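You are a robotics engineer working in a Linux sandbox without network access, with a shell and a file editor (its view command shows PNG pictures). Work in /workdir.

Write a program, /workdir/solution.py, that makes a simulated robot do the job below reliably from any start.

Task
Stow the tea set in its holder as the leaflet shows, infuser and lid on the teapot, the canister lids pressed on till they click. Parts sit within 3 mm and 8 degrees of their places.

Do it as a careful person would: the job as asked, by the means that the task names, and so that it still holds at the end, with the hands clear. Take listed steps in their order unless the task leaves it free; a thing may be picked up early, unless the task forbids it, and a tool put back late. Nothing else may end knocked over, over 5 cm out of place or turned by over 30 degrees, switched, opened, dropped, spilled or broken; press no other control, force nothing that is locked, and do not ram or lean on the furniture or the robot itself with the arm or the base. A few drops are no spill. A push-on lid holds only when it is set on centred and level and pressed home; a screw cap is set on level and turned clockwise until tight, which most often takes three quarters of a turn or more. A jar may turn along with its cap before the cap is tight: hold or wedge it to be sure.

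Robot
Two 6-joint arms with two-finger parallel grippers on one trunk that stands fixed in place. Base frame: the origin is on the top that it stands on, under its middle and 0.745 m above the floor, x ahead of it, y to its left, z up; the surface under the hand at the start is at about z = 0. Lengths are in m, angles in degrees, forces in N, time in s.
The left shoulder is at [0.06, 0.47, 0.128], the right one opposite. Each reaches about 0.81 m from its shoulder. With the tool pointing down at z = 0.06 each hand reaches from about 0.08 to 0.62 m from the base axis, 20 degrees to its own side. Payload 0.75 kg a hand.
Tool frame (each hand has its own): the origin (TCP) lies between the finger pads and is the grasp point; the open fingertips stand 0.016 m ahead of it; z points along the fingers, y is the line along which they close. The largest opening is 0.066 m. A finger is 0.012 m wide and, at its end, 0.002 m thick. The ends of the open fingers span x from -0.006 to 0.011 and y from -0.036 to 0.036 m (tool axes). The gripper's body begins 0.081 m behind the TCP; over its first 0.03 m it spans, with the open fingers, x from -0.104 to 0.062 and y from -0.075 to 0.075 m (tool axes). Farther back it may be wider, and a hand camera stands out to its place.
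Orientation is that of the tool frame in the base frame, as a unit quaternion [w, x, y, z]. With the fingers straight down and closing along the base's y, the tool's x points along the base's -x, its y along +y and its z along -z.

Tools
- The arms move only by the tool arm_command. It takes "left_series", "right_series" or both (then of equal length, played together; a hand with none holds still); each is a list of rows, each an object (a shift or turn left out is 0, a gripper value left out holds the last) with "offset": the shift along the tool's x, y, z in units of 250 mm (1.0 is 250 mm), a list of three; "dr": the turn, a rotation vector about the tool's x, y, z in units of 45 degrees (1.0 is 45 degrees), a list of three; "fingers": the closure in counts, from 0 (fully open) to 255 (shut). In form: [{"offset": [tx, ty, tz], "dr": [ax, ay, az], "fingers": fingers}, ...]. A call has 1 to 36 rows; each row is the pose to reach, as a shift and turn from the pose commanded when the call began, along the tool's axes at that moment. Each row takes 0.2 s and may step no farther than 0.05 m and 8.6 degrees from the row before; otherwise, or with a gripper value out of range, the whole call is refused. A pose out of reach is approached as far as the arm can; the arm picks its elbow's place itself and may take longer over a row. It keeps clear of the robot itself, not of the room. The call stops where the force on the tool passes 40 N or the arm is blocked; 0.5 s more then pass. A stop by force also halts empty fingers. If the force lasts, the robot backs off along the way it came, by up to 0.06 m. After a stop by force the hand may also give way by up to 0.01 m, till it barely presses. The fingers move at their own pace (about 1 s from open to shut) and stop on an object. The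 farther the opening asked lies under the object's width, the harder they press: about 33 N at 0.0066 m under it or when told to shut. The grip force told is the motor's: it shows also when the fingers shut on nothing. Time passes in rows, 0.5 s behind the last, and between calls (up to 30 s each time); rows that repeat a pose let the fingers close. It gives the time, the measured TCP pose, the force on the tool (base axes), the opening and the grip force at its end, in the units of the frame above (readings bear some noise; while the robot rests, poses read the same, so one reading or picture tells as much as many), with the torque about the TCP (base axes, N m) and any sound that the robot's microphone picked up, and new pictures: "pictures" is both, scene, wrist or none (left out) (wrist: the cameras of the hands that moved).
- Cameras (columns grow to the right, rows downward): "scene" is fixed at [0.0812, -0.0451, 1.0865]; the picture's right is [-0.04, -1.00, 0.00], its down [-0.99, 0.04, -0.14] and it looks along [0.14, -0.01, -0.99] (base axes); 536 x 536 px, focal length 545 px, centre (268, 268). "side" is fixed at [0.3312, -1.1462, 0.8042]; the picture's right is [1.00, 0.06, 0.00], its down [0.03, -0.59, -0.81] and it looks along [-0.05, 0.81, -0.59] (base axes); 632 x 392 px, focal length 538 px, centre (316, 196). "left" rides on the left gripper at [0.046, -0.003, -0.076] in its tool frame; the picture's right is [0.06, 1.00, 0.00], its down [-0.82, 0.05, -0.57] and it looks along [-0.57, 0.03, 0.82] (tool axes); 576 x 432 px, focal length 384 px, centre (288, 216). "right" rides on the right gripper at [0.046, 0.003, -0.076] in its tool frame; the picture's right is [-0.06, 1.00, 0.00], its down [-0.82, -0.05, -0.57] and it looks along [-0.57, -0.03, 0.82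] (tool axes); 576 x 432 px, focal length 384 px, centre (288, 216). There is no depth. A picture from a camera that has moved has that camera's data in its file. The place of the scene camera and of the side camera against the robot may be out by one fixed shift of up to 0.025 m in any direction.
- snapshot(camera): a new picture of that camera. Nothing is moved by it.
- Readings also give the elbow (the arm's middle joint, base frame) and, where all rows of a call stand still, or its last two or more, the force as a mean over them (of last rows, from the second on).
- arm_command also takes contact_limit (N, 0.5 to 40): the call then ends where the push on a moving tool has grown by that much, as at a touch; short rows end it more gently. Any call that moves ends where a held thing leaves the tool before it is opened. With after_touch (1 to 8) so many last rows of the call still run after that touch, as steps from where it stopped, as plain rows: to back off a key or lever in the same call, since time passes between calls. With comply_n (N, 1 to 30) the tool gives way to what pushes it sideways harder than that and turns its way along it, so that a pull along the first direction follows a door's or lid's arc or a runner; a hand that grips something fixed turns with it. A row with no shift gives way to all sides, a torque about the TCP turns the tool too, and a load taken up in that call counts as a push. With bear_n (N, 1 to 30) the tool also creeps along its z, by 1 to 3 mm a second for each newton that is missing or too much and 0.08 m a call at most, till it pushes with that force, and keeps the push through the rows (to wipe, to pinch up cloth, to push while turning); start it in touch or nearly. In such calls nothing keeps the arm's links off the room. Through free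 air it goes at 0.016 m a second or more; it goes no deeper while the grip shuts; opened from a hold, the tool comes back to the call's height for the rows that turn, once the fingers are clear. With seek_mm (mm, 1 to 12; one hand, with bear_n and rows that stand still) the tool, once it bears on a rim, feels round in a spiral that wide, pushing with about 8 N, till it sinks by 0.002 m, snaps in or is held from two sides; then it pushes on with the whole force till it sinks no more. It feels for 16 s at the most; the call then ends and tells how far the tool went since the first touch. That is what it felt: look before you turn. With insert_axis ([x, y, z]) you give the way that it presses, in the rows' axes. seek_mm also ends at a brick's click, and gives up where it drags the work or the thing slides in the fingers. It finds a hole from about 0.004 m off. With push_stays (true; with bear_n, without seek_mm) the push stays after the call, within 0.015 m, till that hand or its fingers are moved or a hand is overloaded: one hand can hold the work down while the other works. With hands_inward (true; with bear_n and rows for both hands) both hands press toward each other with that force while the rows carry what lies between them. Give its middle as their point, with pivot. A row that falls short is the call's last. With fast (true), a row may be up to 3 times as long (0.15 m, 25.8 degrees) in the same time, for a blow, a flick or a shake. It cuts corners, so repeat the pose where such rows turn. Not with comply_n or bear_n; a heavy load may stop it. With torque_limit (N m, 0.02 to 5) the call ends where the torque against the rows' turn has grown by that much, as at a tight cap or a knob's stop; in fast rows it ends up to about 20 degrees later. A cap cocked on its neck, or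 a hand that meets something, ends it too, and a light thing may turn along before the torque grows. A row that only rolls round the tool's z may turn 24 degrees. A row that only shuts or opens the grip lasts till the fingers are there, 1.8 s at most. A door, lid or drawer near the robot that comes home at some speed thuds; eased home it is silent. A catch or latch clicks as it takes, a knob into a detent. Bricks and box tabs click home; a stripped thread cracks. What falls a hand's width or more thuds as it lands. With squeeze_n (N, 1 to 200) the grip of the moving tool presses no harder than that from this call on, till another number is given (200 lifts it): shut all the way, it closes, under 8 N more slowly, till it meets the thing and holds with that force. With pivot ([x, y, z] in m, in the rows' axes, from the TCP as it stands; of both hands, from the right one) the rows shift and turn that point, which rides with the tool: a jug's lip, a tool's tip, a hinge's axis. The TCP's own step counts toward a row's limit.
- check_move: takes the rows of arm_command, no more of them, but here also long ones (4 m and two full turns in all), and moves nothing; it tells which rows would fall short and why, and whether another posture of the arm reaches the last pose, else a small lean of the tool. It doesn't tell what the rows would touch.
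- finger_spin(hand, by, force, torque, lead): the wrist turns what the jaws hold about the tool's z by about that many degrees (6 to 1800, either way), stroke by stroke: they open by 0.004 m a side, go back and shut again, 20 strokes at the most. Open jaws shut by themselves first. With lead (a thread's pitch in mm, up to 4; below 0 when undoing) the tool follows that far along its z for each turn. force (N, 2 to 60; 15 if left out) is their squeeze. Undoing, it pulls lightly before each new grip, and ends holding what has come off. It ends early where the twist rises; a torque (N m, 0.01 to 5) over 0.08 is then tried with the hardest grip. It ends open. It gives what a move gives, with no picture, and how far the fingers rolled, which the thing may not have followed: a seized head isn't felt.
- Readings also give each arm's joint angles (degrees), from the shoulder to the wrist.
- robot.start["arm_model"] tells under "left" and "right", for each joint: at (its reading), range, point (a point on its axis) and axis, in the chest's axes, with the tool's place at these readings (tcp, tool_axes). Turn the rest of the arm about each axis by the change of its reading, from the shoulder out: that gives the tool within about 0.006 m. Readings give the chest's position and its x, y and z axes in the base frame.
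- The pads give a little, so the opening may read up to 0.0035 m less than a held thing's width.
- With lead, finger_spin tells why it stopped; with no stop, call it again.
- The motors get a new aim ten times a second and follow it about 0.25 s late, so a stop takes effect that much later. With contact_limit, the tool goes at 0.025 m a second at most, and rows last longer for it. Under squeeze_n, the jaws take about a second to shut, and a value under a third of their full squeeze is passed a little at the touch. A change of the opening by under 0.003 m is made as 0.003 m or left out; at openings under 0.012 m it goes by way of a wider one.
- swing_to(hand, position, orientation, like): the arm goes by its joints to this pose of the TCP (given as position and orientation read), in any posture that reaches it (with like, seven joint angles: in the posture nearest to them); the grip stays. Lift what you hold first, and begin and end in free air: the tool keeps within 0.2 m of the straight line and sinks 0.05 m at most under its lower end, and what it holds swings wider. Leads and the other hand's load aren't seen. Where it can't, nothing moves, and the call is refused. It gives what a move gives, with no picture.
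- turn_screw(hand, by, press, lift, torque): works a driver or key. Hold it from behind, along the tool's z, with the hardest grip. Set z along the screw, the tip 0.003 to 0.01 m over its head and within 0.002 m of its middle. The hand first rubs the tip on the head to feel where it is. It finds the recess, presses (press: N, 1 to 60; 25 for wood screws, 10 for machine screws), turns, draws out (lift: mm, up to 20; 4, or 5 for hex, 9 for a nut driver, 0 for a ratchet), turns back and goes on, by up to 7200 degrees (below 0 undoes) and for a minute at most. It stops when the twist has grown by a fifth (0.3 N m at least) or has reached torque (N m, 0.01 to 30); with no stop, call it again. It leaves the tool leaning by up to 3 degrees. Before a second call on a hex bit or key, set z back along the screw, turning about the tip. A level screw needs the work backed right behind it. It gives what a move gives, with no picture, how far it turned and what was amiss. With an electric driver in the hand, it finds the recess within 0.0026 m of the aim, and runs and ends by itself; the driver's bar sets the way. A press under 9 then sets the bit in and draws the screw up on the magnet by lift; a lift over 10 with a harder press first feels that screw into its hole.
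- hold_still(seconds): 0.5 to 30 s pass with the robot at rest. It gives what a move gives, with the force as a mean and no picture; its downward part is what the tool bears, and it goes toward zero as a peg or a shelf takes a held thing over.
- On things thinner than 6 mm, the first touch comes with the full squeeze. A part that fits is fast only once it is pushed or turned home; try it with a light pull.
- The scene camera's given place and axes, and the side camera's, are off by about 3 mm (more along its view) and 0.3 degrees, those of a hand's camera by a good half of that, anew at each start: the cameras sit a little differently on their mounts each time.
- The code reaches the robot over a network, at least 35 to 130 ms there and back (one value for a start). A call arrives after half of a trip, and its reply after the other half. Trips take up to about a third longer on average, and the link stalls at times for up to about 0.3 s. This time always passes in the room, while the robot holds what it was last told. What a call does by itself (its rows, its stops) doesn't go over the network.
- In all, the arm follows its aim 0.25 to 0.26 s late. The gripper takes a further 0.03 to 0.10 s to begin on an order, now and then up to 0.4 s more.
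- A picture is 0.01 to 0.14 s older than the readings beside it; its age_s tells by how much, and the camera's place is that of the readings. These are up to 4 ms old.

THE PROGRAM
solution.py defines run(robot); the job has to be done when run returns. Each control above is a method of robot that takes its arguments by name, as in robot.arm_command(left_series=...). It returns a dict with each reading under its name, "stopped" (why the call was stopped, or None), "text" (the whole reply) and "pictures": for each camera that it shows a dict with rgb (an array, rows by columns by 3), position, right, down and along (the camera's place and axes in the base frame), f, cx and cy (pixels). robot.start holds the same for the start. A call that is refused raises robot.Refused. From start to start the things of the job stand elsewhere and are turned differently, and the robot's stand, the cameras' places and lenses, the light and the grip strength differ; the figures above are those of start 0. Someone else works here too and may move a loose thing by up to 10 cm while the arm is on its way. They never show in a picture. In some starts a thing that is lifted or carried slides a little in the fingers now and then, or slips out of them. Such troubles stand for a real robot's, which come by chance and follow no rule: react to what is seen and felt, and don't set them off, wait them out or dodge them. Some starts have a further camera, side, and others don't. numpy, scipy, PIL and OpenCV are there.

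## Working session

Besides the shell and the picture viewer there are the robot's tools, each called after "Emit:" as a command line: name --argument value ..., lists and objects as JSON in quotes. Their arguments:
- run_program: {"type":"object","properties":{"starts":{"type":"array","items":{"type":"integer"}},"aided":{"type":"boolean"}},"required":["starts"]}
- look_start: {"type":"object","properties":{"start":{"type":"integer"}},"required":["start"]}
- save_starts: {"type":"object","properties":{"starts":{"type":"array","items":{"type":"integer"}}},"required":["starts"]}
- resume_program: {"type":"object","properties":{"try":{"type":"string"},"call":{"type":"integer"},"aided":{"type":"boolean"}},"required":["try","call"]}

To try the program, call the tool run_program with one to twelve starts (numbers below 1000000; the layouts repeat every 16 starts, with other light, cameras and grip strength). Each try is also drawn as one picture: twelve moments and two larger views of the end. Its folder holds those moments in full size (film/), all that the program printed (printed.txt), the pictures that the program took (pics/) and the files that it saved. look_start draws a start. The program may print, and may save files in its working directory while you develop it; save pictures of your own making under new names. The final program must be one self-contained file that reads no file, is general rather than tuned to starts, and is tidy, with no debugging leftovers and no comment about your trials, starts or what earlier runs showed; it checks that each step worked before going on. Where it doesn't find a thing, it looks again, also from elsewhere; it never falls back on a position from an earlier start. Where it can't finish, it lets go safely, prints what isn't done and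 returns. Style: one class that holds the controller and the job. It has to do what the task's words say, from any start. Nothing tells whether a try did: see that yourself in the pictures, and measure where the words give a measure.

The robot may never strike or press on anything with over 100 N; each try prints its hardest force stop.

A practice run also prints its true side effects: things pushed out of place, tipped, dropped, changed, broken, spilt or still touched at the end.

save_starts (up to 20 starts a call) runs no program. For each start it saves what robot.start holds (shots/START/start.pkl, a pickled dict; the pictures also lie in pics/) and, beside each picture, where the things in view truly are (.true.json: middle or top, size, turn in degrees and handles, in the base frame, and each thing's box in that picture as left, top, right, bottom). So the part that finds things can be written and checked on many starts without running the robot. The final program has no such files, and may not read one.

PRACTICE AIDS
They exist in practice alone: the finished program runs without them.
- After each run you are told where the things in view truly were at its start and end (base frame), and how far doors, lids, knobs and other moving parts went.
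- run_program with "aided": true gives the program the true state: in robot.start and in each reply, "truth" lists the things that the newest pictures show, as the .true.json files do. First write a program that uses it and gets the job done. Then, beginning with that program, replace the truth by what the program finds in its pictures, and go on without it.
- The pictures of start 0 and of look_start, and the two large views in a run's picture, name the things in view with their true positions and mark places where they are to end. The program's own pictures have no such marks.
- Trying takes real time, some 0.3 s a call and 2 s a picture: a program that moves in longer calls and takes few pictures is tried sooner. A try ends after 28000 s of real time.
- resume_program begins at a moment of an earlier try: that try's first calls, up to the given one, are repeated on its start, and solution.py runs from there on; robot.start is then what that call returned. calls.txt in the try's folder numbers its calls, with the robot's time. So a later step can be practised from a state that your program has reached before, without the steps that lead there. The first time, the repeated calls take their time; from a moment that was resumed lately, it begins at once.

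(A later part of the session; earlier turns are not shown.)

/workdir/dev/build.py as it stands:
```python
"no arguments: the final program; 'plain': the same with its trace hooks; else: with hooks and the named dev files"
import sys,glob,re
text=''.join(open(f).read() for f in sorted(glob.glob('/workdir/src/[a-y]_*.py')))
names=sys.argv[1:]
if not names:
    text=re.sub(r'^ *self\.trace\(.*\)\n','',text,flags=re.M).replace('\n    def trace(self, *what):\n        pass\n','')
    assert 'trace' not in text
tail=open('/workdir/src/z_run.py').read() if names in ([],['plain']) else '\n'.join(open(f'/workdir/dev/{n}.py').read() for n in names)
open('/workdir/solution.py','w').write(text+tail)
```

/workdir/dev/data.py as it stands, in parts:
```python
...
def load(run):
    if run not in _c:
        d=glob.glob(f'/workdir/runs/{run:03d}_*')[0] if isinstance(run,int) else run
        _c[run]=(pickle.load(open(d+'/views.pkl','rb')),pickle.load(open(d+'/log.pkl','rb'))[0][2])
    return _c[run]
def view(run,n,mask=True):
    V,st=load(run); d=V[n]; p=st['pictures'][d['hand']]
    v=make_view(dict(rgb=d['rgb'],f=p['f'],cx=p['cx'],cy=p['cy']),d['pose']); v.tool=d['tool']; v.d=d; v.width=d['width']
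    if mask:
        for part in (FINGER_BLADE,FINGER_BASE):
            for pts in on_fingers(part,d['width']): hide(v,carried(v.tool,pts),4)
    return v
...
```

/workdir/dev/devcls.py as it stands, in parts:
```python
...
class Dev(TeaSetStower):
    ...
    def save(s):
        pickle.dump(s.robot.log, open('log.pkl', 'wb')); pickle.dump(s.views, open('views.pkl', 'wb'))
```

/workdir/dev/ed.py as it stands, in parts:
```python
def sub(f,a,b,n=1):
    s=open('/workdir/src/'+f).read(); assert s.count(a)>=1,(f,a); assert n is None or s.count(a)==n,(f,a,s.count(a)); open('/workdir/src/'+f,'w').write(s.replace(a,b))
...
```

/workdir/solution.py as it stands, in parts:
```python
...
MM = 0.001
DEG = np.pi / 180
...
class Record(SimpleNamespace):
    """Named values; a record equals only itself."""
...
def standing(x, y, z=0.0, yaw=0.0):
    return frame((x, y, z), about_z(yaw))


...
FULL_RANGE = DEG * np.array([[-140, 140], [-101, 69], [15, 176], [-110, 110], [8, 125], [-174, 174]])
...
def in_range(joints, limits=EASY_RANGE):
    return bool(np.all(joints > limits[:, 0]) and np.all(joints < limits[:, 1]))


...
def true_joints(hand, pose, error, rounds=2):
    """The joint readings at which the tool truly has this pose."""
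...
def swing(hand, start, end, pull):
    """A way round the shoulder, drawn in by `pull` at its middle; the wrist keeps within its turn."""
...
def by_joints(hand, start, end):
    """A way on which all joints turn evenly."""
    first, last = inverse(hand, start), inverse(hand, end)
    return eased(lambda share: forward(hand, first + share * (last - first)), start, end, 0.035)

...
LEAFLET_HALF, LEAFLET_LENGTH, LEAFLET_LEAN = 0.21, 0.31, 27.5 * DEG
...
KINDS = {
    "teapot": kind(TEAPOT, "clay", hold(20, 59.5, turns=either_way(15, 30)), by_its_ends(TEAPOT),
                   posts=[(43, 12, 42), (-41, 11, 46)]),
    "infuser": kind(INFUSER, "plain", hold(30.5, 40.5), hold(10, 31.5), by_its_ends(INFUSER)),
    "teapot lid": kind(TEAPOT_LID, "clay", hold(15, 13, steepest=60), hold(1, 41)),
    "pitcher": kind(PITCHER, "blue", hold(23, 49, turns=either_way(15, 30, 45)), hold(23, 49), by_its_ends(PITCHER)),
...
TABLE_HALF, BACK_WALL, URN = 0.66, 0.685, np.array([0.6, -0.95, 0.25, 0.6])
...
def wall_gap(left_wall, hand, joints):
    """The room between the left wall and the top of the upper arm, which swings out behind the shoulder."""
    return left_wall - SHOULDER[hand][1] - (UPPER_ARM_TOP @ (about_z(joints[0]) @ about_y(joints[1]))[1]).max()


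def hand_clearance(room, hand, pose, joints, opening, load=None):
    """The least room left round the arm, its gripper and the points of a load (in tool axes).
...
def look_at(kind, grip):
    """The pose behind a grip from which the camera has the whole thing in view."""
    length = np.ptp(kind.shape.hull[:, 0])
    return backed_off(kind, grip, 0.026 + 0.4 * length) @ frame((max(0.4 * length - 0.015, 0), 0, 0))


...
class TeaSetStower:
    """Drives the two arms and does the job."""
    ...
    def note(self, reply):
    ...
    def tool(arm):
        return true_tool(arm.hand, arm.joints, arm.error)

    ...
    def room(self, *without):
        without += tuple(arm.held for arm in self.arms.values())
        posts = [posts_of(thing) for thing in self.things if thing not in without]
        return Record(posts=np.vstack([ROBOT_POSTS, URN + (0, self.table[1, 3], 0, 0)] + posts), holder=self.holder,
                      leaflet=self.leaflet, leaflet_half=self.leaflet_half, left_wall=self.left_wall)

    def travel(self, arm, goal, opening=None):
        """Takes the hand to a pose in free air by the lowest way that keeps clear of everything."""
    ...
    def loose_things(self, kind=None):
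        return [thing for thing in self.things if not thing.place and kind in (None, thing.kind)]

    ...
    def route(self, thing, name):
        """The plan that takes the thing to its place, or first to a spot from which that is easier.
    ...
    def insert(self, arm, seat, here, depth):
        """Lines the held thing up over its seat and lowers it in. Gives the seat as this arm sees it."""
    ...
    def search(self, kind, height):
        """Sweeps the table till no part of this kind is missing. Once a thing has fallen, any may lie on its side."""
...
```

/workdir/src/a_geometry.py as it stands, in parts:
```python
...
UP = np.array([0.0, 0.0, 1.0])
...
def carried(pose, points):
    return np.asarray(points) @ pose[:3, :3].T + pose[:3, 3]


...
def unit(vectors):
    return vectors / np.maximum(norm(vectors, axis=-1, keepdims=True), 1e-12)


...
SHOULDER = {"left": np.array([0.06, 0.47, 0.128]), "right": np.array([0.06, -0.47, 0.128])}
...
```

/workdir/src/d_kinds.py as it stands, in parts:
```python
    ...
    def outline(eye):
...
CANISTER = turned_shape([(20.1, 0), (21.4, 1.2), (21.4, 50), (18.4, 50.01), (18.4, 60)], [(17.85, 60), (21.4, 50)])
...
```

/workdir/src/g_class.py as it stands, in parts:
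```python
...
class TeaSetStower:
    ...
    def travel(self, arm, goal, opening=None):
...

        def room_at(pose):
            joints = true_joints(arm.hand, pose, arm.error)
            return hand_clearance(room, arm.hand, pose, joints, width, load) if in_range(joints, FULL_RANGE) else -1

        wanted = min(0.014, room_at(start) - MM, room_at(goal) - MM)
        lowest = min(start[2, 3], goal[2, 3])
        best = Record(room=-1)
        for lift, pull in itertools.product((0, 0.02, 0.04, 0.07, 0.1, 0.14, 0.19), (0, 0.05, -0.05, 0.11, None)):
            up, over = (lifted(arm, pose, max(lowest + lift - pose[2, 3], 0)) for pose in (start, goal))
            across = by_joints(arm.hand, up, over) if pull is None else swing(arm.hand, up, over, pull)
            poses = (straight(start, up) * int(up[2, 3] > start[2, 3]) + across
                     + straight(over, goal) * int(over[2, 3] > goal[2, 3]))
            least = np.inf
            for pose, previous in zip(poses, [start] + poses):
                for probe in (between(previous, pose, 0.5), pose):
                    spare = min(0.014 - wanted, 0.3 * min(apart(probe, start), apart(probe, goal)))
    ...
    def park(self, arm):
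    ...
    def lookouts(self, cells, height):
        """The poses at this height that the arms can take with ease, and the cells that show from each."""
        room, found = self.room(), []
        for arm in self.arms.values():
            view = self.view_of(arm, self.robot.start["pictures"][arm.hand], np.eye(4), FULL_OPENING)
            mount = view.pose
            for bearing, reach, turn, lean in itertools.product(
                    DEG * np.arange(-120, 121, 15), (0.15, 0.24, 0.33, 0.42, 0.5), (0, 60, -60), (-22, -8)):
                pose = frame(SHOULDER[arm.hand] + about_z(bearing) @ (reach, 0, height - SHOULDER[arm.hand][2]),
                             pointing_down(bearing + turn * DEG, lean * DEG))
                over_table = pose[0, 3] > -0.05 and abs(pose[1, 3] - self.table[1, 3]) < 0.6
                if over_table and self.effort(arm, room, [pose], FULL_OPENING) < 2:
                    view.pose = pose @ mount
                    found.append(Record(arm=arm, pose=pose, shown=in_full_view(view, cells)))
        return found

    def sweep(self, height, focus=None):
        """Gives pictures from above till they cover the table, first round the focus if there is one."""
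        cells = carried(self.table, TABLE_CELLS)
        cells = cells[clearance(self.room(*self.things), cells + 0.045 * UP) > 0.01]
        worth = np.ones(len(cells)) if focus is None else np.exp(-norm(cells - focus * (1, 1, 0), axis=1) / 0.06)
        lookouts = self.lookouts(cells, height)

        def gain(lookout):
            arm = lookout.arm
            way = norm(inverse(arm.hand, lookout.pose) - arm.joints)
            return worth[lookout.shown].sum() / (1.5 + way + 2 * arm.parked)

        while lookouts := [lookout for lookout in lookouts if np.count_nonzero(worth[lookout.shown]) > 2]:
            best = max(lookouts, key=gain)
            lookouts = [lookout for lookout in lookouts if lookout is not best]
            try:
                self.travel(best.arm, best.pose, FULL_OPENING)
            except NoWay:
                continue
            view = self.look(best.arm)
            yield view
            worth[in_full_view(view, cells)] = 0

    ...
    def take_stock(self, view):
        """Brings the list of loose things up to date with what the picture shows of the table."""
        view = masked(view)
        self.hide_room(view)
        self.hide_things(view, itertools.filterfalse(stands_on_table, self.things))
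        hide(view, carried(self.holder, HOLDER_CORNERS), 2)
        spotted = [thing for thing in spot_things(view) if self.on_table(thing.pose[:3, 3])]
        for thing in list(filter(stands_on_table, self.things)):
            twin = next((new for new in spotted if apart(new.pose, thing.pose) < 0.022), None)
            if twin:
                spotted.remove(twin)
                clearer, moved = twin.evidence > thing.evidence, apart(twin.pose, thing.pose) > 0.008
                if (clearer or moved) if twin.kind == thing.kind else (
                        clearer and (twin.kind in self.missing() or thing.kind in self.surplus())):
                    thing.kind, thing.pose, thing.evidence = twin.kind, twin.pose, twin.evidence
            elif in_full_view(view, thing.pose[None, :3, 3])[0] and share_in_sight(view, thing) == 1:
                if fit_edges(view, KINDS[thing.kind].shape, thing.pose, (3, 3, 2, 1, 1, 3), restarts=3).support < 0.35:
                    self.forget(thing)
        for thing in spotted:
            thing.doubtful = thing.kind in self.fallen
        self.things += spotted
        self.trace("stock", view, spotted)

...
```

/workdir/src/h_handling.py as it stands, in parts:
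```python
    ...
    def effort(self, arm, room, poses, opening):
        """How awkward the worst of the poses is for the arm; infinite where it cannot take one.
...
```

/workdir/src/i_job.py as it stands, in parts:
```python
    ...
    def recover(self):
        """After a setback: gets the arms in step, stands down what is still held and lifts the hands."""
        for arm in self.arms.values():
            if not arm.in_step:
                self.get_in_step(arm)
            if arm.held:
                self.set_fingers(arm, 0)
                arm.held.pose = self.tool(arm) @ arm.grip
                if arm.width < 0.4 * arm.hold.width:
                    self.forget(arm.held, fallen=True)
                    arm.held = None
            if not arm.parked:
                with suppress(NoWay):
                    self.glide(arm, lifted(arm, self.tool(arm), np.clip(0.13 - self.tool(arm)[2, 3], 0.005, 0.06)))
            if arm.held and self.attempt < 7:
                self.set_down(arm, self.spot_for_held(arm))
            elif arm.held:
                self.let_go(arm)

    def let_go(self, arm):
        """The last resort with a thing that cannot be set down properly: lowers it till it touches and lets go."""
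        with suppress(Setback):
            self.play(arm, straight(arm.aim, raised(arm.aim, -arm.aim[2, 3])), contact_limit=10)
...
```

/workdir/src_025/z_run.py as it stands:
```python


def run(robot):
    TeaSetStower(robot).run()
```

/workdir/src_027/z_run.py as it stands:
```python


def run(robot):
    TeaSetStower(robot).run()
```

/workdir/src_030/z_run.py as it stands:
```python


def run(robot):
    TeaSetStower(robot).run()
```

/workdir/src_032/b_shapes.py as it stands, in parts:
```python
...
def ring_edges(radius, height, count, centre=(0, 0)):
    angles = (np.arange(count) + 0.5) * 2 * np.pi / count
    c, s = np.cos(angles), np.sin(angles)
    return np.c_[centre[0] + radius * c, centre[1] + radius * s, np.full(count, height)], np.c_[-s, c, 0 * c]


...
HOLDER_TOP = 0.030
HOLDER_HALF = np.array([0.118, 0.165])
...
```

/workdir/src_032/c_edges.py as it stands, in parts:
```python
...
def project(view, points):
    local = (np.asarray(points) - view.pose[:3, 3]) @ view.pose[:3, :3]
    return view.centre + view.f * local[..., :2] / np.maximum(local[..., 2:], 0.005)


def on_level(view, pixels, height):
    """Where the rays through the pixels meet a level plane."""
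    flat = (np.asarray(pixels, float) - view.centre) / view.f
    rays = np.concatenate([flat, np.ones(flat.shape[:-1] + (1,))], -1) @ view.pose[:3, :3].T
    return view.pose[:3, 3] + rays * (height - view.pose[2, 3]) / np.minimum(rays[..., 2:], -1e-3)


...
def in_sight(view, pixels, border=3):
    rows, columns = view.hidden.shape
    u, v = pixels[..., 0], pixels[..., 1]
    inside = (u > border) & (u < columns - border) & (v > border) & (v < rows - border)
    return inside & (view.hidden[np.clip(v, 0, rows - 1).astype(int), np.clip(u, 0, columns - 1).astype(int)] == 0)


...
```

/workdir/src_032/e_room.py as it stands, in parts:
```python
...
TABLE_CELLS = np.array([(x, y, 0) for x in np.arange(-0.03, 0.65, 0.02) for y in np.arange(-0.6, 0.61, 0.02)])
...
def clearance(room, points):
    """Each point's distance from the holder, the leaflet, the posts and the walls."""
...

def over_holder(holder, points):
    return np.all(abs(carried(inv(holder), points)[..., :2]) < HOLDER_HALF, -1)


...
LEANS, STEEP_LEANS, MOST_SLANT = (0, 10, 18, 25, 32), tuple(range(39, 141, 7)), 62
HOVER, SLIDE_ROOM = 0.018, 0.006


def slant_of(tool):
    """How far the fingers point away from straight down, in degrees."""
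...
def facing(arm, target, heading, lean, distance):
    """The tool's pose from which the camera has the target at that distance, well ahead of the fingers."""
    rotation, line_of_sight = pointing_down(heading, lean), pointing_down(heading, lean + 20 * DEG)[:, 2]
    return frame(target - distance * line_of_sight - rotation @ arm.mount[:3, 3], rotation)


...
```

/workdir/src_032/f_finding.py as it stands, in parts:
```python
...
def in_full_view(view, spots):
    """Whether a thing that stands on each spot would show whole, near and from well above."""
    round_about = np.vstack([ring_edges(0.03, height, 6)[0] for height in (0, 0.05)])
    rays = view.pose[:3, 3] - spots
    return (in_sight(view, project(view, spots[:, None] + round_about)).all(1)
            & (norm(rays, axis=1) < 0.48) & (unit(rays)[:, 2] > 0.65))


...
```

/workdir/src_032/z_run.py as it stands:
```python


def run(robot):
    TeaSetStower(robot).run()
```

```bash
cd /workdir; sed -n 60,195p src/f_finding.py; grep -E "stock" runs/034_start34/dbg.txt | cut -c1-150 | grep -v "\[\] missing" ; grep -E "stock" runs/035_start34/dbg.txt | cut -c1-150 | grep -v "\[\] missing"
```

```text
def pixels_within(view, points):
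    """Marks the pixels in sight within the convex hull of the points."""
    marked = Record(**{**vars(view), "hidden": np.zeros_like(view.hidden)})
    hide(marked, points, 0)
    return marked.hidden > view.hidden


def table_colour(view):
    """The colour of the table in this picture, taken from the bluer half of what is in sight of it."""
    _, colours, seen = top_view(view, 0, (-0.05, -0.6), (140, 240), 5 * MM)
    colours = colours[seen] if seen.sum() > 20 else view.rgb[::8, ::8].reshape(-1, 3)
    blueness = (colours[:, 2] + 6) / (colours[:, 0] + 6)
    return np.median(colours[blueness >= np.median(blueness)], 0)


def tint_of(colours, table):
    """Red and blue against green, in logarithms and relative to the table."""
    logs = np.log((colours + 4) / (table + 4))
    return logs[..., [0, 2]] - logs[..., 1:2]


def colour_at(view, kind, pose, table):
    """The name of the colour that shows where a part of this kind would be.

    A canister's tea does not count, and its shoulder counts as much as its side, which mirrors the table.
    """
    inside = pixels_within(view, carried(pose, kind.shape.body))
    patches = [view.rgb[inside]]
    if kind.shape is CANISTER:
        shoulder = carried(pose, ring_edges(0.0199, 0.05, 60)[0])
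        pixels = project(view, shoulder[np.argsort(norm(shoulder - view.pose[:3, 3], axis=1))[:26]])
        patches = [view.rgb[inside & ~pixels_within(view, carried(pose, ring_edges(0.019, CANISTER.height, 16)[0]))],
                   sample(view.rgb, pixels[None])[0][in_sight(view, pixels)]]
    tint = np.mean([tint_of(patch.mean(0), table) for patch in patches if len(patch)] or [np.zeros(2)], 0)
    return min(TINTS, key=lambda name: norm(tint - TINTS[name]))


def colour_fits(view, kind, pose):
    """Tells the black canister and its lid from the gold ones, which have the same shapes."""
    return kind.shape not in (CANISTER, CANISTER_LID) or (
        (colour_at(view, kind, pose, table_colour(view)) in ("gold", "clay")) == (kind.colour == "gold"))


def upright_guesses(view, table):
    """Where parts may stand on the table, by the rings of their tops; the tongs as a long brown streak."""
    level, eye = 0.02, view.pose[2, 3]
    middle = on_level(view, view.centre * (1, 0.7), level)[:2]
    points, colours, seen = top_view(view, level, middle - 0.28, (560, 560), MM)
    dx, dy = (cv2.Sobel(np.log(colours + 20), cv2.CV_32F, *order) * 0.375 for order in ((0, 1), (1, 0)))
    xx, xy, yy = ((a * b).sum(2) for a, b in ((dx, dx), (dx, dy), (dy, dy)))
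    fields = [field * seen / (xx + yy + 0.02) for field in (xx - yy, 2 * xy)]
    x, y = np.meshgrid(*[np.arange(-45, 46)] * 2, indexing="ij")
    for name, kind in KINDS.items():
        if kind.shape.ring is not None:
            radius, height = kind.shape.ring
            ring = np.exp(-0.5 * ((np.hypot(x, y) - radius / MM * (eye - level) / (eye - height)) / 0.9) ** 2)
            match = sum(cv2.filter2D(field, -1, np.float32(ring / ring.sum() * wave(2 * np.arctan2(y, x))),
                                     borderType=cv2.BORDER_CONSTANT) for field, wave in zip(fields, (np.cos, np.sin)))
            peaks = points[(match == cv2.dilate(match, np.ones((15, 15)))) & (match > 0.36)]
            yield from ((name, standing(*spot[:2])) for spot in on_level(view, project(view, peaks), height))
    brown = np.uint8(seen & (tint_of(colours, table)[..., 0] > 0.27))
    brown = cv2.morphologyEx(brown, cv2.MORPH_CLOSE, np.ones((5, 5)))
    for contour in cv2.findContours(brown, cv2.RETR_EXTERNAL, cv2.CHAIN_APPROX_SIMPLE)[0]:
        (column, row), (width, length), angle = cv2.minAreaRect(contour)
        if 115 < max(width, length) < 165 and min(width, length) < 45:
            spot = on_level(view, project(view, points[0, 0] + MM * np.array([row, column, 0])), 0.012)
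            yield "tongs", standing(*spot[:2], 0, (90 * (width > length) - angle) * DEG)


def fit_any_turn(view, name, guess, spread):
    """Fits a part whose turn about its upright axis is not known."""
    kind = KINDS[name]
    if kind.round:
        return fit_edges(view, kind.shape, guess, (*spread, 0), reach=3, restarts=2)
    fits = [fit_edges(view, kind.shape, guess @ standing(0, 0, 0, turn * DEG), (*spread, 3.5), reach=3)
            for turn in range(0, 360, 180 if name == "tongs" else 10)]
    best = max(fits, key=lambda fit: fit.support)
    return fit_edges(view, kind.shape, best.pose, (1, 1, 0.5, 0.1, 0.1, 6), search=False, reach=3, restarts=4)


def share_in_sight(view, thing):
    return in_sight(view, project(view, carried(thing.pose, KINDS[thing.kind].shape.hull))).mean()


def evidence(fit, chance=0.25):
    """How many more of a fit's points lie on edges than would by chance."""
    return fit.seen * (fit.support - chance)


def spot_things(view):
    """The parts that stand on the table; of rival readings of one spot, that with the most edges."""
    table, found = table_colour(view), []
    for name, guess in upright_guesses(view, table):
        if name == "tongs" or colour_at(view, KINDS[name], guess, table) == KINDS[name].colour:
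            fit = fit_any_turn(view, name, guess, (6 if name == "tongs" else 2, 2, 1.2, 0.3, 0.3))
            if fit.support > 0.48:
                found.append(Record(kind=name, pose=fit.pose, place=None, evidence=evidence(fit), doubtful=False))
    kept = []
    for thing in sorted(found, key=lambda thing: -thing.evidence):
        tops = [project(view, carried(each.pose, KINDS[each.kind].shape.height * UP)) for each in [thing] + kept]
        if all(norm(tops[0] - top) > 0.025 * view.f / norm(thing.pose[:3, 3] - view.pose[:3, 3]) for top in tops[1:]):
            kept.append(thing)
    return [thing for thing in kept if share_in_sight(view, thing) > 0.85]


LYING = 85
RESTING_TILTS = (0, 33, 60, LYING, 132, 180)


def resting(name, spot, rotation):
    """The pose of a part that is turned so, with its middle over the spot and touching the spot's level."""
    pose = frame(spot - middle_of(name, frame(rotation=rotation)), rotation)
    return raised(pose, spot[2] - carried(pose, KINDS[name].shape.body)[:, 2].min())


def stands_up(name, tilt):
    """Whether a part that is let go at this tilt (degrees) falls back onto its foot."""
    shape = KINDS[name].shape
    return tilt * DEG < 0.9 * np.arctan2(norm(shape.body[0]), shape.height / 2)


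def tipped(name, tilt, step):
    """The rotations of a part that is rolled so far about its x, for every so many degrees of heading."""
    headings = range(0, 360, 360 if KINDS[name].round and not tilt % 180 else step)
    return [about_z(heading * DEG) @ about_y(tilt * DEG) @ about_z(np.pi / 2) for heading in headings]


def hide_holder_edges(view, holder):
    for depth in (0, 0.015, HOLDER_TOP):
        pixels, normals, _ = outline_in(view, holder_shape(), raised(holder, -depth), np.zeros(3))
        strokes = np.clip(pixels[:, None] + np.array([[6], [-6]]) * (normals[:, None, ::-1] * (1, -1)), -999, 999)
        cv2.polylines(view.hidden, strokes.astype(np.int32), False, 1, 4)


  40   76.7 stock left [('infuser', 190, 517, 56), ('aroma cup', 246, 400, 52)] missing 15
  42   80.3 stock left [('tasting cup', 146, 319, 57), ('teapot lid', 457, 229, 52)] missing 13
  44   83.3 stock left [('tongs', 56, 116, 71), ('tasting cup', 111, -69, 60)] missing 11
  46   87.7 stock left [('pitcher', 425, -229, 79), ('aroma cup', 184, -64, 53)] missing 9
  49   95.8 stock right [('tasting cup', 524, -328, 82), ('gold lid', 288, -348, 62), ('black canister', 412, -340, 61)] missing 6
  51  100.0 stock right [('black lid', 186, -306, 71)] missing 5
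  53  103.9 stock right [('tasting cup', 31, -275, 68), ('aroma cup', -13, -86, 40)] missing 3
  55  110.6 stock right [('aroma cup', 233, -508, 47)] missing 2
  58  115.8 stock left [('teapot', 553, 291, 80)] missing 1
  95  238.1 stock right [('gold canister', 269, -213, 67)] missing 0
  40   76.7 stock left [('infuser', 189, 519, 58), ('aroma cup', 245, 402, 48)] missing 15
  42   80.2 stock left [('tasting cup', 145, 320, 61), ('teapot lid', 456, 230, 52)] missing 13
  44   83.2 stock left [('tongs', 55, 116, 71), ('tasting cup', 111, -68, 59)] missing 11
  46   87.3 stock left [('pitcher', 425, -228, 76), ('aroma cup', 184, -63, 53)] missing 9
  49   95.5 stock right [('tasting cup', 525, -328, 88), ('gold lid', 289, -348, 66), ('black canister', 413, -340, 62)] missing 6
  51   99.6 stock right [('black lid', 186, -307, 70)] missing 5
  53  103.5 stock right [('tasting cup', 32, -275, 65), ('aroma cup', -13, -87, 44)] missing 3
  55  109.8 stock right [('aroma cup', 234, -510, 50)] missing 2
  58  115.1 stock left [('teapot', 552, 293, 76)] missing 1
```

```bash
cd /workdir; cat > /tmp/q.py <<'E'
import sys,pickle,numpy as np,cv2
from PIL import Image
V=pickle.load(open('/workdir/runs/035_start18/views.pkl','rb'))
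ims=[]
for n,v in V.items():
    if v.get('sweep'):
        p=np.linalg.inv(v['pose'])@np.r_[0.269,-0.215,0.03,1]
        u=p[:2]/p[2]*384+(288,216)
        if p[2]>0 and 0<u[0]<576 and 0<u[1]<432:
            print(n,u.round()); im=np.array(Image.open(f'/workdir/runs/035_start18/dv/{n:04d}.jpg')); cv2.circle(im,tuple(u.astype(int).tolist()),55,(0,255,0),1); cv2.putText(im,str(n),(5,20),0,0.7,(255,255,0),2); ims.append(im)
ims=ims[:4]+[np.zeros_like(ims[0])]*(4-len(ims))
Image.fromarray(np.vstack([np.hstack(ims[:2]),np.hstack(ims[2:4])])).save('/workdir/v/a.png')
E
python /tmp/q.py
```

```text
46 [ 67. 223.]
49 [558. 101.]
51 [335. 277.]
53 [ 53. 292.]
71 [540. 281.]
73 [137. 231.]
77 [466.  32.]
```

View /workdir/v/a.png

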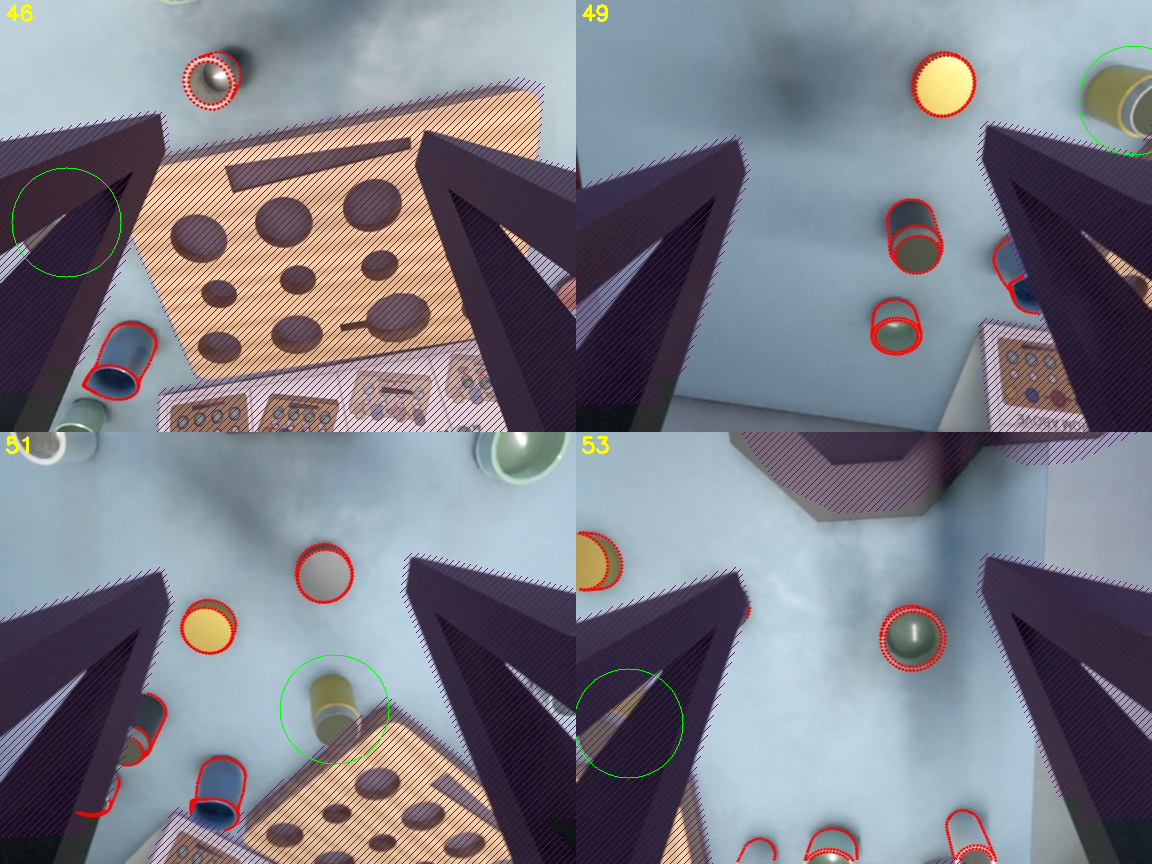

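```bash
cd /workdir; grep -n "def in_full_view" -A10 src/*.py; grep -n "^def hide(" -A16 src/c_edges.py; grep -n "^def masked" -A4 src/*.py; grep -n "^def in_sight" -A10 src/*.py; grep -n "HOLDER_CORNERS\|HOLDER_HALF =" src/*.py; sed -n 1,60p src/f_finding.py
```

```text
src/f_finding.py:48:def in_full_view(view, spots):
src/f_finding.py-49-    """Whether a thing that stands on each spot would show whole, near and from well above."""
src/f_finding.py-50-    round_about = np.vstack([ring_edges(0.03, height, 6)[0] for height in (0, 0.05)])
src/f_finding.py-51-    rays = view.pose[:3, 3] - spots
src/f_finding.py-52-    return (in_sight(view, project(view, spots[:, None] + round_about)).all(1)
src/f_finding.py-53-            & (norm(rays, axis=1) < 0.48) & (unit(rays)[:, 2] > 0.65))
src/f_finding.py-54-
src/f_finding.py-55-
src/f_finding.py-56-def masked(view):
src/f_finding.py-57-    """A copy of the view in which more may be hidden."""
src/f_finding.py-58-    edge_strength(view)
41:def hide(view, points, margin):
42-    """Marks what lies behind the convex hull of the points as not to be seen."""
43-    points = points[(points - view.pose[:3, 3]) @ view.pose[:3, 2] > 0.005]
44-    if len(points):
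45-        hull = cv2.convexHull(np.clip(project(view, points), -20000, 20000).astype(np.int32))
46-        cv2.fillConvexPoly(view.hidden, hull, 1)
47-        cv2.polylines(view.hidden, [hull], True, 1, max(2 * margin, 1))
48-
49-
50-def edge_strength(view):
51-    """How clearly an edge runs across each of eight directions, 0 to 1, for every pixel."""
52-    if view.strength is None:
53-        dx, dy = (cv2.Sobel(np.log(view.rgb + 20), cv2.CV_32F, *order) * 0.375 for order in ((1, 0), (0, 1)))
54-        xx, xy, yy = ((a * b).sum(2) for a, b in ((dx, dx), (dx, dy), (dy, dy)))
55-        maps = []
56-        for angle in np.arange(8) * np.pi / 8:
57-            c, s = np.cos(angle), np.sin(angle)
src/f_finding.py:56:def masked(view):
src/f_finding.py-57-    """A copy of the view in which more may be hidden."""
src/f_finding.py-58-    edge_strength(view)
src/f_finding.py-59-    return Record(**{**vars(view), "hidden": view.hidden.copy()})
src/f_finding.py-60-
src/c_edges.py:34:def in_sight(view, pixels, border=3):
src/c_edges.py-35-    rows, columns = view.hidden.shape
src/c_edges.py-36-    u, v = pixels[..., 0], pixels[..., 1]
src/c_edges.py-37-    inside = (u > border) & (u < columns - border) & (v > border) & (v < rows - border)
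src/c_edges.py-38-    return inside & (view.hidden[np.clip(v, 0, rows - 1).astype(int), np.clip(u, 0, columns - 1).astype(int)] == 0)
src/c_edges.py-39-
src/c_edges.py-40-
src/c_edges.py-41-def hide(view, points, margin):
src/c_edges.py-42-    """Marks what lies behind the convex hull of the points as not to be seen."""
src/c_edges.py-43-    points = points[(points - view.pose[:3, 3]) @ view.pose[:3, 2] > 0.005]
src/c_edges.py-44-    if len(points):
src/b_shapes.py:86:HOLDER_HALF = np.array([0.118, 0.165])
src/b_shapes.py:87:HOLDER_CORNERS = np.array([(x, y, z) for x in np.linspace(-0.118, 0.118, 9) for y in np.linspace(-0.165, 0.165, 9)
src/g_class.py:382:        hide(view, carried(self.holder, HOLDER_CORNERS), 2)


# ------------------------------------------------------------------------------------- finding

def top_view(view, height, corner, size, step):
    """The picture laid out on a level plane: the points, their colours, and which of them are in sight."""
    x, y = np.meshgrid(corner[0] + step * np.arange(size[0]), corner[1] + step * np.arange(size[1]), indexing="ij")
    points = np.stack([x, y, np.full(x.shape, height)], -1)
    pixels = project(view, points)
    return points, sample(view.rgb, pixels), in_sight(view, pixels)


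def find_holder(view, filled=()):
    """The best fit of the holder to a fixed camera's picture: a wooden board with the pockets' outlines."""
    step = 4 * MM
    points, colours, seen = top_view(view, HOLDER_TOP, (0, -0.5), (175, 250), step)
    warmth = np.log((colours[..., 0] + 5) / (colours[..., 2] + 5)) * seen
    wood = np.clip((warmth - 0.25) / 0.25, 0, 1).astype(np.float32)
    offsets = step * np.stack(np.meshgrid(*[np.arange(-56, 57)] * 2, indexing="ij"), -1)
    guesses = []
    for yaw in DEG * np.arange(-45, 46, 5):
        beyond = np.max(abs(offsets @ about_z(yaw)[:2, :2]) - HOLDER_HALF, -1)
        match = cv2.filter2D(wood, -1, np.float32((beyond < 0) * 2 - (beyond < 0.02)), borderType=cv2.BORDER_CONSTANT)
        guesses.append((match.max(), yaw, points.reshape(-1, 3)[match.argmax()]))
    fits = [fit_edges(view, holder_shape(filled), standing(x, y, 0, yaw), (8, 8, 15, 0.1, 0.1, 3), reach=4, restarts=3)
            for _, yaw, (x, y, _) in sorted(guesses, key=lambda guess: -guess[0])[:3]]
    return max(fits, key=lambda fit: fit.support)


def find_leaflet(view, holder):
    """The foot of the leaflet, which leans behind the holder, or None."""
    shape = flat_shape(np.vstack([LEAFLET_CORNERS, LEAFLET_CORNERS[:1]]) / MM, spacing=8, rising=True)
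    fits = [fit_edges(view, shape, standing(x, holder[1, 3] + y, holder[2, 3]), (10, 12, 2, 0.1, 1, 1.5), reach=4)
            for x in (0.51, 0.54) for y in np.linspace(-0.1, 0.1, 9)]
    best = max(fits, key=lambda fit: fit.support)
    return best.pose if best.support > 0.7 else None


def find_table_end(view):
    """The y at which the table's blue gives way to the wall, or None."""
    points, colours, seen = top_view(view, 0, (0.2, 0.55), (240, 160), 2 * MM)
    blueness = np.log((colours[..., 2] + 5) / (colours[..., 0] + 5))
    both = seen[:, :-4] & seen[:, 4:]
    drop = (np.clip(blueness[:, :-4] - blueness[:, 4:], -0.3, 0.3) * both).sum(0) / np.maximum(both.sum(0), 40)
    return points[0, drop.argmax() + 2, 1] if drop.max() > 0.08 else None


def in_full_view(view, spots):
    """Whether a thing that stands on each spot would show whole, near and from well above."""
    round_about = np.vstack([ring_edges(0.03, height, 6)[0] for height in (0, 0.05)])
    rays = view.pose[:3, 3] - spots
    return (in_sight(view, project(view, spots[:, None] + round_about)).all(1)
            & (norm(rays, axis=1) < 0.48) & (unit(rays)[:, 2] > 0.65))


def masked(view):
    """A copy of the view in which more may be hidden."""
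    edge_strength(view)
    return Record(**{**vars(view), "hidden": view.hidden.copy()})
```

```bash
cd /workdir; python dev/build.py plain >/dev/null; cat > dev/noway.py <<'E'
"replays travel() offline from a logged view"
import sys,pickle,re,numpy as np
sys.path.insert(0,'/workdir')
from solution import *
import solution as S
np.set_printoptions(linewidth=200,suppress=True,precision=3)
def state(run,n):
    d='/workdir/runs/'+run; V=pickle.load(open(d+'/views.pkl','rb')); log=pickle.load(open(d+'/log.pkl','rb')); v=V[n]; txt=open(d+'/dbg.txt').read()
    class R: start=log[0][2]; Refused=RuntimeError
    s=TeaSetStower(R); s.note([r for _,_,r in log[:n] if 'left_position' in r][-1])
    s.holder,s.leaflet,s.leaflet_half,s.calibrated=v['holder'],v['leaflet'],LEAFLET_HALF,True
    end=float(re.search(r'WALL ([\d.]+)',txt)[1]); s.table,s.left_wall=standing(0,end-TABLE_HALF),end+0.01
    s.things=[Record(kind=k,pose=p,place=pl,doubtful=False,evidence=50) for k,p,pl in v['things']]
    for h,a in s.arms.items():
        m=re.search(h+r' \d+ \[([^\]]*)\] \[([^\]]*)\]',txt); a.error[:6]=np.array(m[1].split(),float)*DEG; a.error[12:15]=np.array(m[2].split(),float)*MM
        a.in_step=True; a.parked=h!=v['hand']; a.aim=a.read
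    s.paths=[]; s.drive=lambda arm,path,**k: s.paths.append(np.array(path))
    return s,s.arms[v['hand']]
if __name__=='__main__':
    s,arm=state('035_start18',94); t=s.loose_things('teapot')[0]; p=s.route(t,'teapot'); goal=t.pose@look_at(KINDS['teapot'],p.grip)
    start=s.tool(arm); print(arm.joints/DEG, true_joints('left',goal,arm.error)/DEG); room=s.room()
    for name,across in (('swing0',swing('left',start,goal,0)),('swing.05',swing('left',start,goal,0.05)),('joints',by_joints('left',start,goal))):
        print(name)
        for pose in across[::2]:
            j=true_joints('left',pose,arm.error); print('  ',pose[:3,3],(j/DEG).round(),in_range(j,FULL_RANGE),'%.3f wall %.3f'%(hand_clearance(room,'left',pose,j,0.066),wall_gap(s.left_wall,'left',j)))
E
python dev/noway.py
```

```text
[129.273 -36.499 122.207  -7.738  97.941 -50.519] [-20.497  30.03   65.634  -1.693  82.778 -29.829]
swing0
   [-0.014  0.605  0.227] [127. -36. 122.  -8.  97. -50.] True 0.003 wall 0.270
   [-0.002  0.634  0.222] [118. -32. 121.  -7.  95. -50.] True -0.033 wall 0.270
   [0.022 0.666 0.215] [107. -27. 119.  -7.  91. -49.] True -0.070 wall 0.263
   [0.056 0.694 0.207] [ 96. -23. 117.  -6.  89. -47.] True -0.099 wall 0.252
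   [0.097 0.715 0.2  ] [ 86. -18. 114.  -6.  86. -46.] True -0.132 wall 0.230
   [0.146 0.729 0.193] [ 75. -14. 111.  -5.  85. -45.] True -0.154 wall 0.196
   [0.2   0.732 0.186] [ 65.  -9. 108.  -5.  83. -43.] True -0.162 wall 0.165
   [0.257 0.724 0.179] [ 55.  -5. 105.  -4.  82. -42.] True -0.152 wall 0.139
   [0.315 0.703 0.172] [ 45.  -0. 101.  -4.  81. -40.] True -0.129 wall 0.122
   [0.372 0.67  0.165] [ 35.   4.  97.  -4.  80. -39.] True -0.097 wall 0.113
   [0.424 0.624 0.158] [ 24.   9.  92.  -3.  80. -37.] True -0.047 wall 0.115
   [0.468 0.565 0.151] [ 14.  13.  87.  -3.  80. -36.] True 0.019 wall 0.127
   [0.503 0.496 0.144] [  4.  18.  82.  -2.  80. -34.] True 0.082 wall 0.148
   [0.525 0.418 0.137] [ -6.  22.  76.  -2.  81. -32.] True 0.053 wall 0.171
   [0.533 0.333 0.13 ] [-16.  27.  69.  -2.  82. -31.] True 0.043 wall 0.196
   [0.531 0.289 0.126] [-20.  30.  66.  -2.  83. -30.] True 0.029 wall 0.213
swing.05
   [-0.013  0.604  0.227] [127. -36. 122.  -8.  97. -50.] True 0.005 wall 0.272
   [0.003 0.624 0.221] [118. -34. 122.  -7.  95. -49.] True -0.024 wall 0.279
   [0.028 0.647 0.214] [107. -31. 122.  -7.  93. -48.] True -0.051 wall 0.283
   [0.06  0.665 0.207] [ 96. -28. 121.  -6.  90. -47.] True -0.071 wall 0.282
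   [0.097 0.679 0.199] [ 85. -25. 120.  -6.  88. -45.] True -0.098 wall 0.266
   [0.14  0.688 0.192] [ 74. -21. 119.  -5.  85. -44.] True -0.115 wall 0.235
   [0.188 0.689 0.185] [ 63. -17. 116.  -5.  83. -43.] True -0.119 wall 0.203
   [0.24  0.682 0.177] [ 53. -13. 114.  -4.  81. -41.] True -0.109 wall 0.174
   [0.294 0.664 0.17 ] [ 42.  -8. 110.  -4.  79. -40.] True -0.091 wall 0.150
   [0.35  0.634 0.163] [ 31.  -3. 106.  -3.  78. -38.] True -0.061 wall 0.135
   [0.404 0.591 0.155] [ 21.   3. 100.  -3.  77. -37.] True -0.012 wall 0.131
   [0.452 0.534 0.148] [ 11.   9.  94.  -3.  77. -35.] True 0.054 wall 0.139
   [0.493 0.464 0.141] [  0.  15.  86.  -2.  78. -33.] True 0.089 wall 0.161
   [0.52  0.382 0.134] [-10.  22.  77.  -2.  80. -32.] True 0.057 wall 0.180
   [0.531 0.305 0.127] [-19.  29.  68.  -2.  82. -30.] True 0.042 wall 0.206
joints
   [-0.015  0.605  0.23 ] [128. -36. 122.  -8.  98. -50.] True 0.004 wall 0.270
   [-0.005  0.631  0.235] [119. -32. 118.  -7.  97. -49.] True -0.029 wall 0.269
   [0.015 0.663 0.239] [110. -28. 114.  -7.  96. -48.] True -0.066 wall 0.262
   [0.044 0.692 0.241] [100. -23. 111.  -7.  95. -46.] True -0.097 wall 0.251
   [0.082 0.716 0.242] [ 90. -19. 107.  -6.  94. -45.] True -0.131 wall 0.236
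   [0.128 0.734 0.24 ] [ 80. -14. 103.  -6.  93. -43.] True -0.158 wall 0.203
   [0.18  0.743 0.237] [ 70. -10.  99.  -5.  92. -42.] True -0.171 wall 0.171
   [0.238 0.74  0.232] [ 60.  -5.  95.  -5.  91. -41.] True -0.169 wall 0.144
   [0.297 0.725 0.225] [ 50.  -1.  92.  -5.  90. -39.] True -0.150 wall 0.124
   [0.356 0.697 0.216] [ 40.   3.  88.  -4.  89. -38.] True -0.124 wall 0.111
   [0.411 0.655 0.205] [ 30.   8.  84.  -4.  88. -37.] True -0.081 wall 0.109
   [0.46  0.601 0.193] [ 20.  12.  81.  -3.  87. -35.] True -0.020 wall 0.117
   [0.498 0.534 0.179] [ 10.  17.  77.  -3.  86. -34.] True 0.056 wall 0.135
   [0.525 0.459 0.163] [ -0.  21.  73.  -3.  85. -33.] True 0.057 wall 0.162
   [0.536 0.376 0.145] [-10.  26.  69.  -2.  84. -31.] True 0.041 wall 0.183
   [0.533 0.304 0.129] [-19.  29.  66.  -2.  83. -30.] True 0.040 wall 0.207
```

```bash
cd /workdir; cat > /tmp/q.py <<'E'
import sys; sys.path.insert(0,'/workdir/dev')
from noway import *
s,arm=state('033_start101',148); room=s.room(); start=s.tool(arm)
target=np.array([0.249,0.239,0.019]); opts=[]
for heading in DEG*np.arange(0,360,30):
  for number,lean in enumerate((22, 14, 6, -4, -14)):
    pose=facing(arm,target,heading,lean*DEG,0.17); opts.append((number+s.effort(arm,room,[pose],0.066),heading/DEG,lean,pose))
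opts.sort(key=lambda o:o[0]); print(s.left_wall, hand_clearance(room,'left',start,arm.joints,0.066))
for e,h,l,pose in opts[:6]:
    try: s.travel(arm,pose,0.066); r='ok %d'%len(s.paths[-1])
    except NoWay: r='NOWAY'
    print(round(e,2),h,l,true_joints('left',pose,arm.error)/DEG,r)
goal=opts[0][3]
for pose in swing('left',start,goal,0)[::2]:
    j=true_joints('left',pose,arm.error); print('  ',pose[:3,3],(j/DEG).round(),in_range(j,FULL_RANGE),'%.3f wall %.3f'%(hand_clearance(room,'left',pose,j,0.066),wall_gap(s.left_wall,'left',j)))
E
python /tmp/q.py
```

```text
0.5860000000000001 0.025239401068943332
1.11 0.0 22 [-75.172 -14.221 135.923  27.693  53.6   -89.457] NOWAY
1.3 239.99999999999997 22 [-28.093  -7.337 129.008 -23.222  59.99  104.13 ] ok 13
1.47 270.0 22 [-31.589 -18.995 140.145 -22.74   48.072  72.498] ok 11
1.59 29.999999999999996 22 [ -75.326   -2.779  123.891   24.856   65.068 -115.936] ok 17
1.68 0.0 14 [-66.988 -13.419 132.034  17.084  55.134 -74.906] ok 13
1.73 210.0 22 [-31.349   3.119 116.652 -18.271  70.712 126.425] ok 17
   [0.213 0.464 0.2  ] [-11. -38. 129.   7.  92.  47.] True 0.024 wall 0.024
   [0.228 0.438 0.183] [-15. -36. 131.   4.  85.  34.] True 0.016 wall 0.016
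   [0.24  0.4   0.163] [-23. -34. 133.   1.  76.  15.] True -0.004 wall -0.004
   [0.243 0.356 0.143] [-35. -32. 136.   3.  65.  -8.] True -0.027 wall -0.027
   [0.235 0.31  0.123] [-51. -28. 139.  11.  57. -39.] True -0.037 wall -0.037
   [0.217 0.263 0.103] [-67. -20. 138.  23.  53. -73.] True -0.012 wall -0.012
   [0.203 0.24  0.093] [-75. -14. 136.  28.  54. -89.] True 0.017 wall 0.017
```

```bash
cd /workdir/dev; cat > /tmp/e4.py <<'E'
from ed import *
sub(R,'''def over_holder(holder, points):
    return np.all(abs(carried(inv(holder), points)[..., :2]) < HOLDER_HALF, -1)
''','''def beside_holder(holder, points):
    """How far the points lie outside the holder's outline."""
    return np.max(abs(carried(inv(holder), points)[..., :2]) - HOLDER_HALF, -1)


def over_holder(holder, points):
    return beside_holder(holder, points) < 0
''')
sub(F,'''def in_full_view(view, spots):
    """Whether a thing that stands on each spot would show whole, near and from well above."""
    round_about = np.vstack([ring_edges(0.03, height, 6)[0] for height in (0, 0.05)])
    rays = view.pose[:3, 3] - spots
    return (in_sight(view, project(view, spots[:, None] + round_about)).all(1)
            & (norm(rays, axis=1) < 0.48) & (unit(rays)[:, 2] > 0.65))
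''','''def in_full_view(view, spots, holder):
    """Whether a thing on each spot would show whole, near, from well above, and with its top clear of the holder."""
    round_about = np.vstack([ring_edges(0.03, height, 6)[0] for height in (0, 0.05)])
    rays, gaps = view.pose[:3, 3] - spots, beside_holder(holder, spots)
    behind = on_level(view, project(view, spots + CANISTER.height * UP), HOLDER_TOP / 2)
    return (in_sight(view, project(view, spots[:, None] + round_about)).all(1)
            & (norm(rays, axis=1) < 0.48) & (unit(rays)[:, 2] > 0.65)
            & ((gaps < 0.015) | (beside_holder(holder, behind) > np.minimum(gaps - 0.01, 0.028))))
''')
sub(C,"shown=in_full_view(view, cells)))","shown=in_full_view(view, cells, self.holder)))")
sub(C,"worth[in_full_view(view, cells)] = 0","worth[in_full_view(view, cells, self.holder)] = 0")
sub(C,"in_full_view(view, thing.pose[None, :3, 3])[0]","in_full_view(view, thing.pose[None, :3, 3], self.holder)[0]")
sub(C,'''            mount = view.pose
            for bearing, reach, turn, lean in itertools.product(
                    DEG * np.arange(-120, 121, 15), (0.15, 0.24, 0.33, 0.42, 0.5), (0, 60, -60), (-22, -8)):
''','''            mount, outward = view.pose, np.sign(SHOULDER[arm.hand][1]) * DEG
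            for bearing, reach, turn, lean in itertools.product(
                    outward * np.arange(-120, 61, 15), (0.15, 0.24, 0.33, 0.42, 0.5), (0, 60, -60), (-22, -8)):
''')
sub(C,'''        for lift, pull in itertools.product((0, 0.02, 0.04, 0.07, 0.1, 0.14, 0.19), (0, 0.05, -0.05, 0.11, None)):''',
'''        for lift, pull in itertools.product(LIFTS, PULLS):''')
sub(R,'''HOVER, SLIDE_ROOM = 0.018, 0.006
''','''HOVER, SLIDE_ROOM = 0.018, 0.006
# The ways that are tried between two poses: so much higher, and drawn in so far or else by the joints.
LIFTS, PULLS = (0, 0.02, 0.04, 0.07, 0.1, 0.14, 0.19), (0, 0.05, -0.05, 0.11, -0.11, None)
''')
sub(J,'''            elif arm.held:
                self.let_go(arm)
''','''            elif arm.held:
                self.let_go(arm)
            elif isinstance(self.trouble, NoWay) and self.attempt >= 2 and not arm.parked:
                with suppress(NoWay):
                    self.park(arm)
''')
E
PYTHONPATH=. python /tmp/e4.py; cd ..; grep -n "def on_level" -A8 src/c_edges.py; grep -n "def project" -A6 src/c_edges.py; python dev/build.py plain; python /tmp/q.py | head -3; cat > /tmp/q2.py <<'E'
import sys,time; sys.path.insert(0,'/workdir/dev')
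from noway import *
import matplotlib; 
E
cat > /tmp/q2.py <<'E'
import sys,time; sys.path.insert(0,'/workdir/dev')
from noway import *
for run,n in (('035_start18',94),('033_start101',148)):
    s,arm=state(run,n); s.things=[]
    cells = carried(s.table, TABLE_CELLS); cells = cells[clearance(s.room(), cells + 0.045 * UP) > 0.01]
    t=time.time(); L=s.lookouts(cells,0.23); print(len(L),time.time()-t)
    cnt=sum(l.shown.astype(int) for l in L)
    g={(round(c[0]*50),round((c[1]-s.table[1,3])*50)):k for c,k in zip(cells+(0.01,0,0),cnt)}
    for i in range(33,-2,-1): print(''.join(' ' if (i,j) not in g else '#' if g[i,j]==0 else str(g[i,j]) if g[i,j]<4 else '.' for j in range(30,-31,-1)))
E
python /tmp/q2.py
```

```text
21:def on_level(view, pixels, height):
22-    """Where the rays through the pixels meet a level plane."""
23-    flat = (np.asarray(pixels, float) - view.centre) / view.f
24-    rays = np.concatenate([flat, np.ones(flat.shape[:-1] + (1,))], -1) @ view.pose[:3, :3].T
25-    return view.pose[:3, 3] + rays * (height - view.pose[2, 3]) / np.minimum(rays[..., 2:], -1e-3)
26-
27-
28-def sample(image, pixels):
29-    """Bilinear samples of an image at a two-dimensional array of pixels."""
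16:def project(view, points):
17-    local = (np.asarray(points) - view.pose[:3, 3]) @ view.pose[:3, :3]
18-    return view.centre + view.f * local[..., :2] / np.maximum(local[..., 2:], 0.005)
19-
20-
21-def on_level(view, pixels, height):
22-    """Where the rays through the pixels meet a level plane."""
0.5860000000000001 0.025239401068943332
1.11 0.0 22 [-75.172 -14.221 135.923  27.693  53.6   -89.457] ok 15
1.3 239.99999999999997 22 [-28.093  -7.337 129.008 -23.222  59.99  104.13 ] ok 13
436 1.16617751121521
                                                             
.....................                      ..................
.....................                       .................
.....................                       .................
.....................                       .................
.....................                       .................
.....................                       .................
.....................       .................................
.............................................................
.............................................................
.............................................................
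.............................................................
.............................................................
.............................................................
.............................................................
.............................................................
.............................................................
.............................................................
.............................................................
.............................................................
.............................................................
.............................................................
.............................................................
.............................................................
.............................................................
......    ...........................................    ....
....       ........................................       ...
2333        .......................................        ..
221         ......................................         22
###          .....................................          1
###          ................     ................          #
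###         ................      ................         ##
####        ................       ................        ##
####       3................       ................       ###
####        3...............      .................        ##
368 0.9649736881256104
                                                             
....................                       ..................
....................                       ..................
....................                       ..................
....................                       ..................
....................                       ..................
....................                      ...................
.............................................................
.............................................................
.............................................................
.............................................................
.............................................................
.............................................................
.............................................................
.............................................................
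.............................................................
.............................................................
.............................................................
.............................................................
.............................................................
.............................................................
.............................................................
.............................................................
........3....................................................
33.....223...................................................
2    .33112.....................................    .........
      31212...................................       ........
       #1#12..................................        .......
       11112.................................         .......
        2#22.................................          3.....
        #111............     ................          1.....
       11#22...........      ................         #112...
       1#112...........       ................        ##11233
      #####2...........       ................       ###11122
       ####13..........      .................        ###1#12
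```

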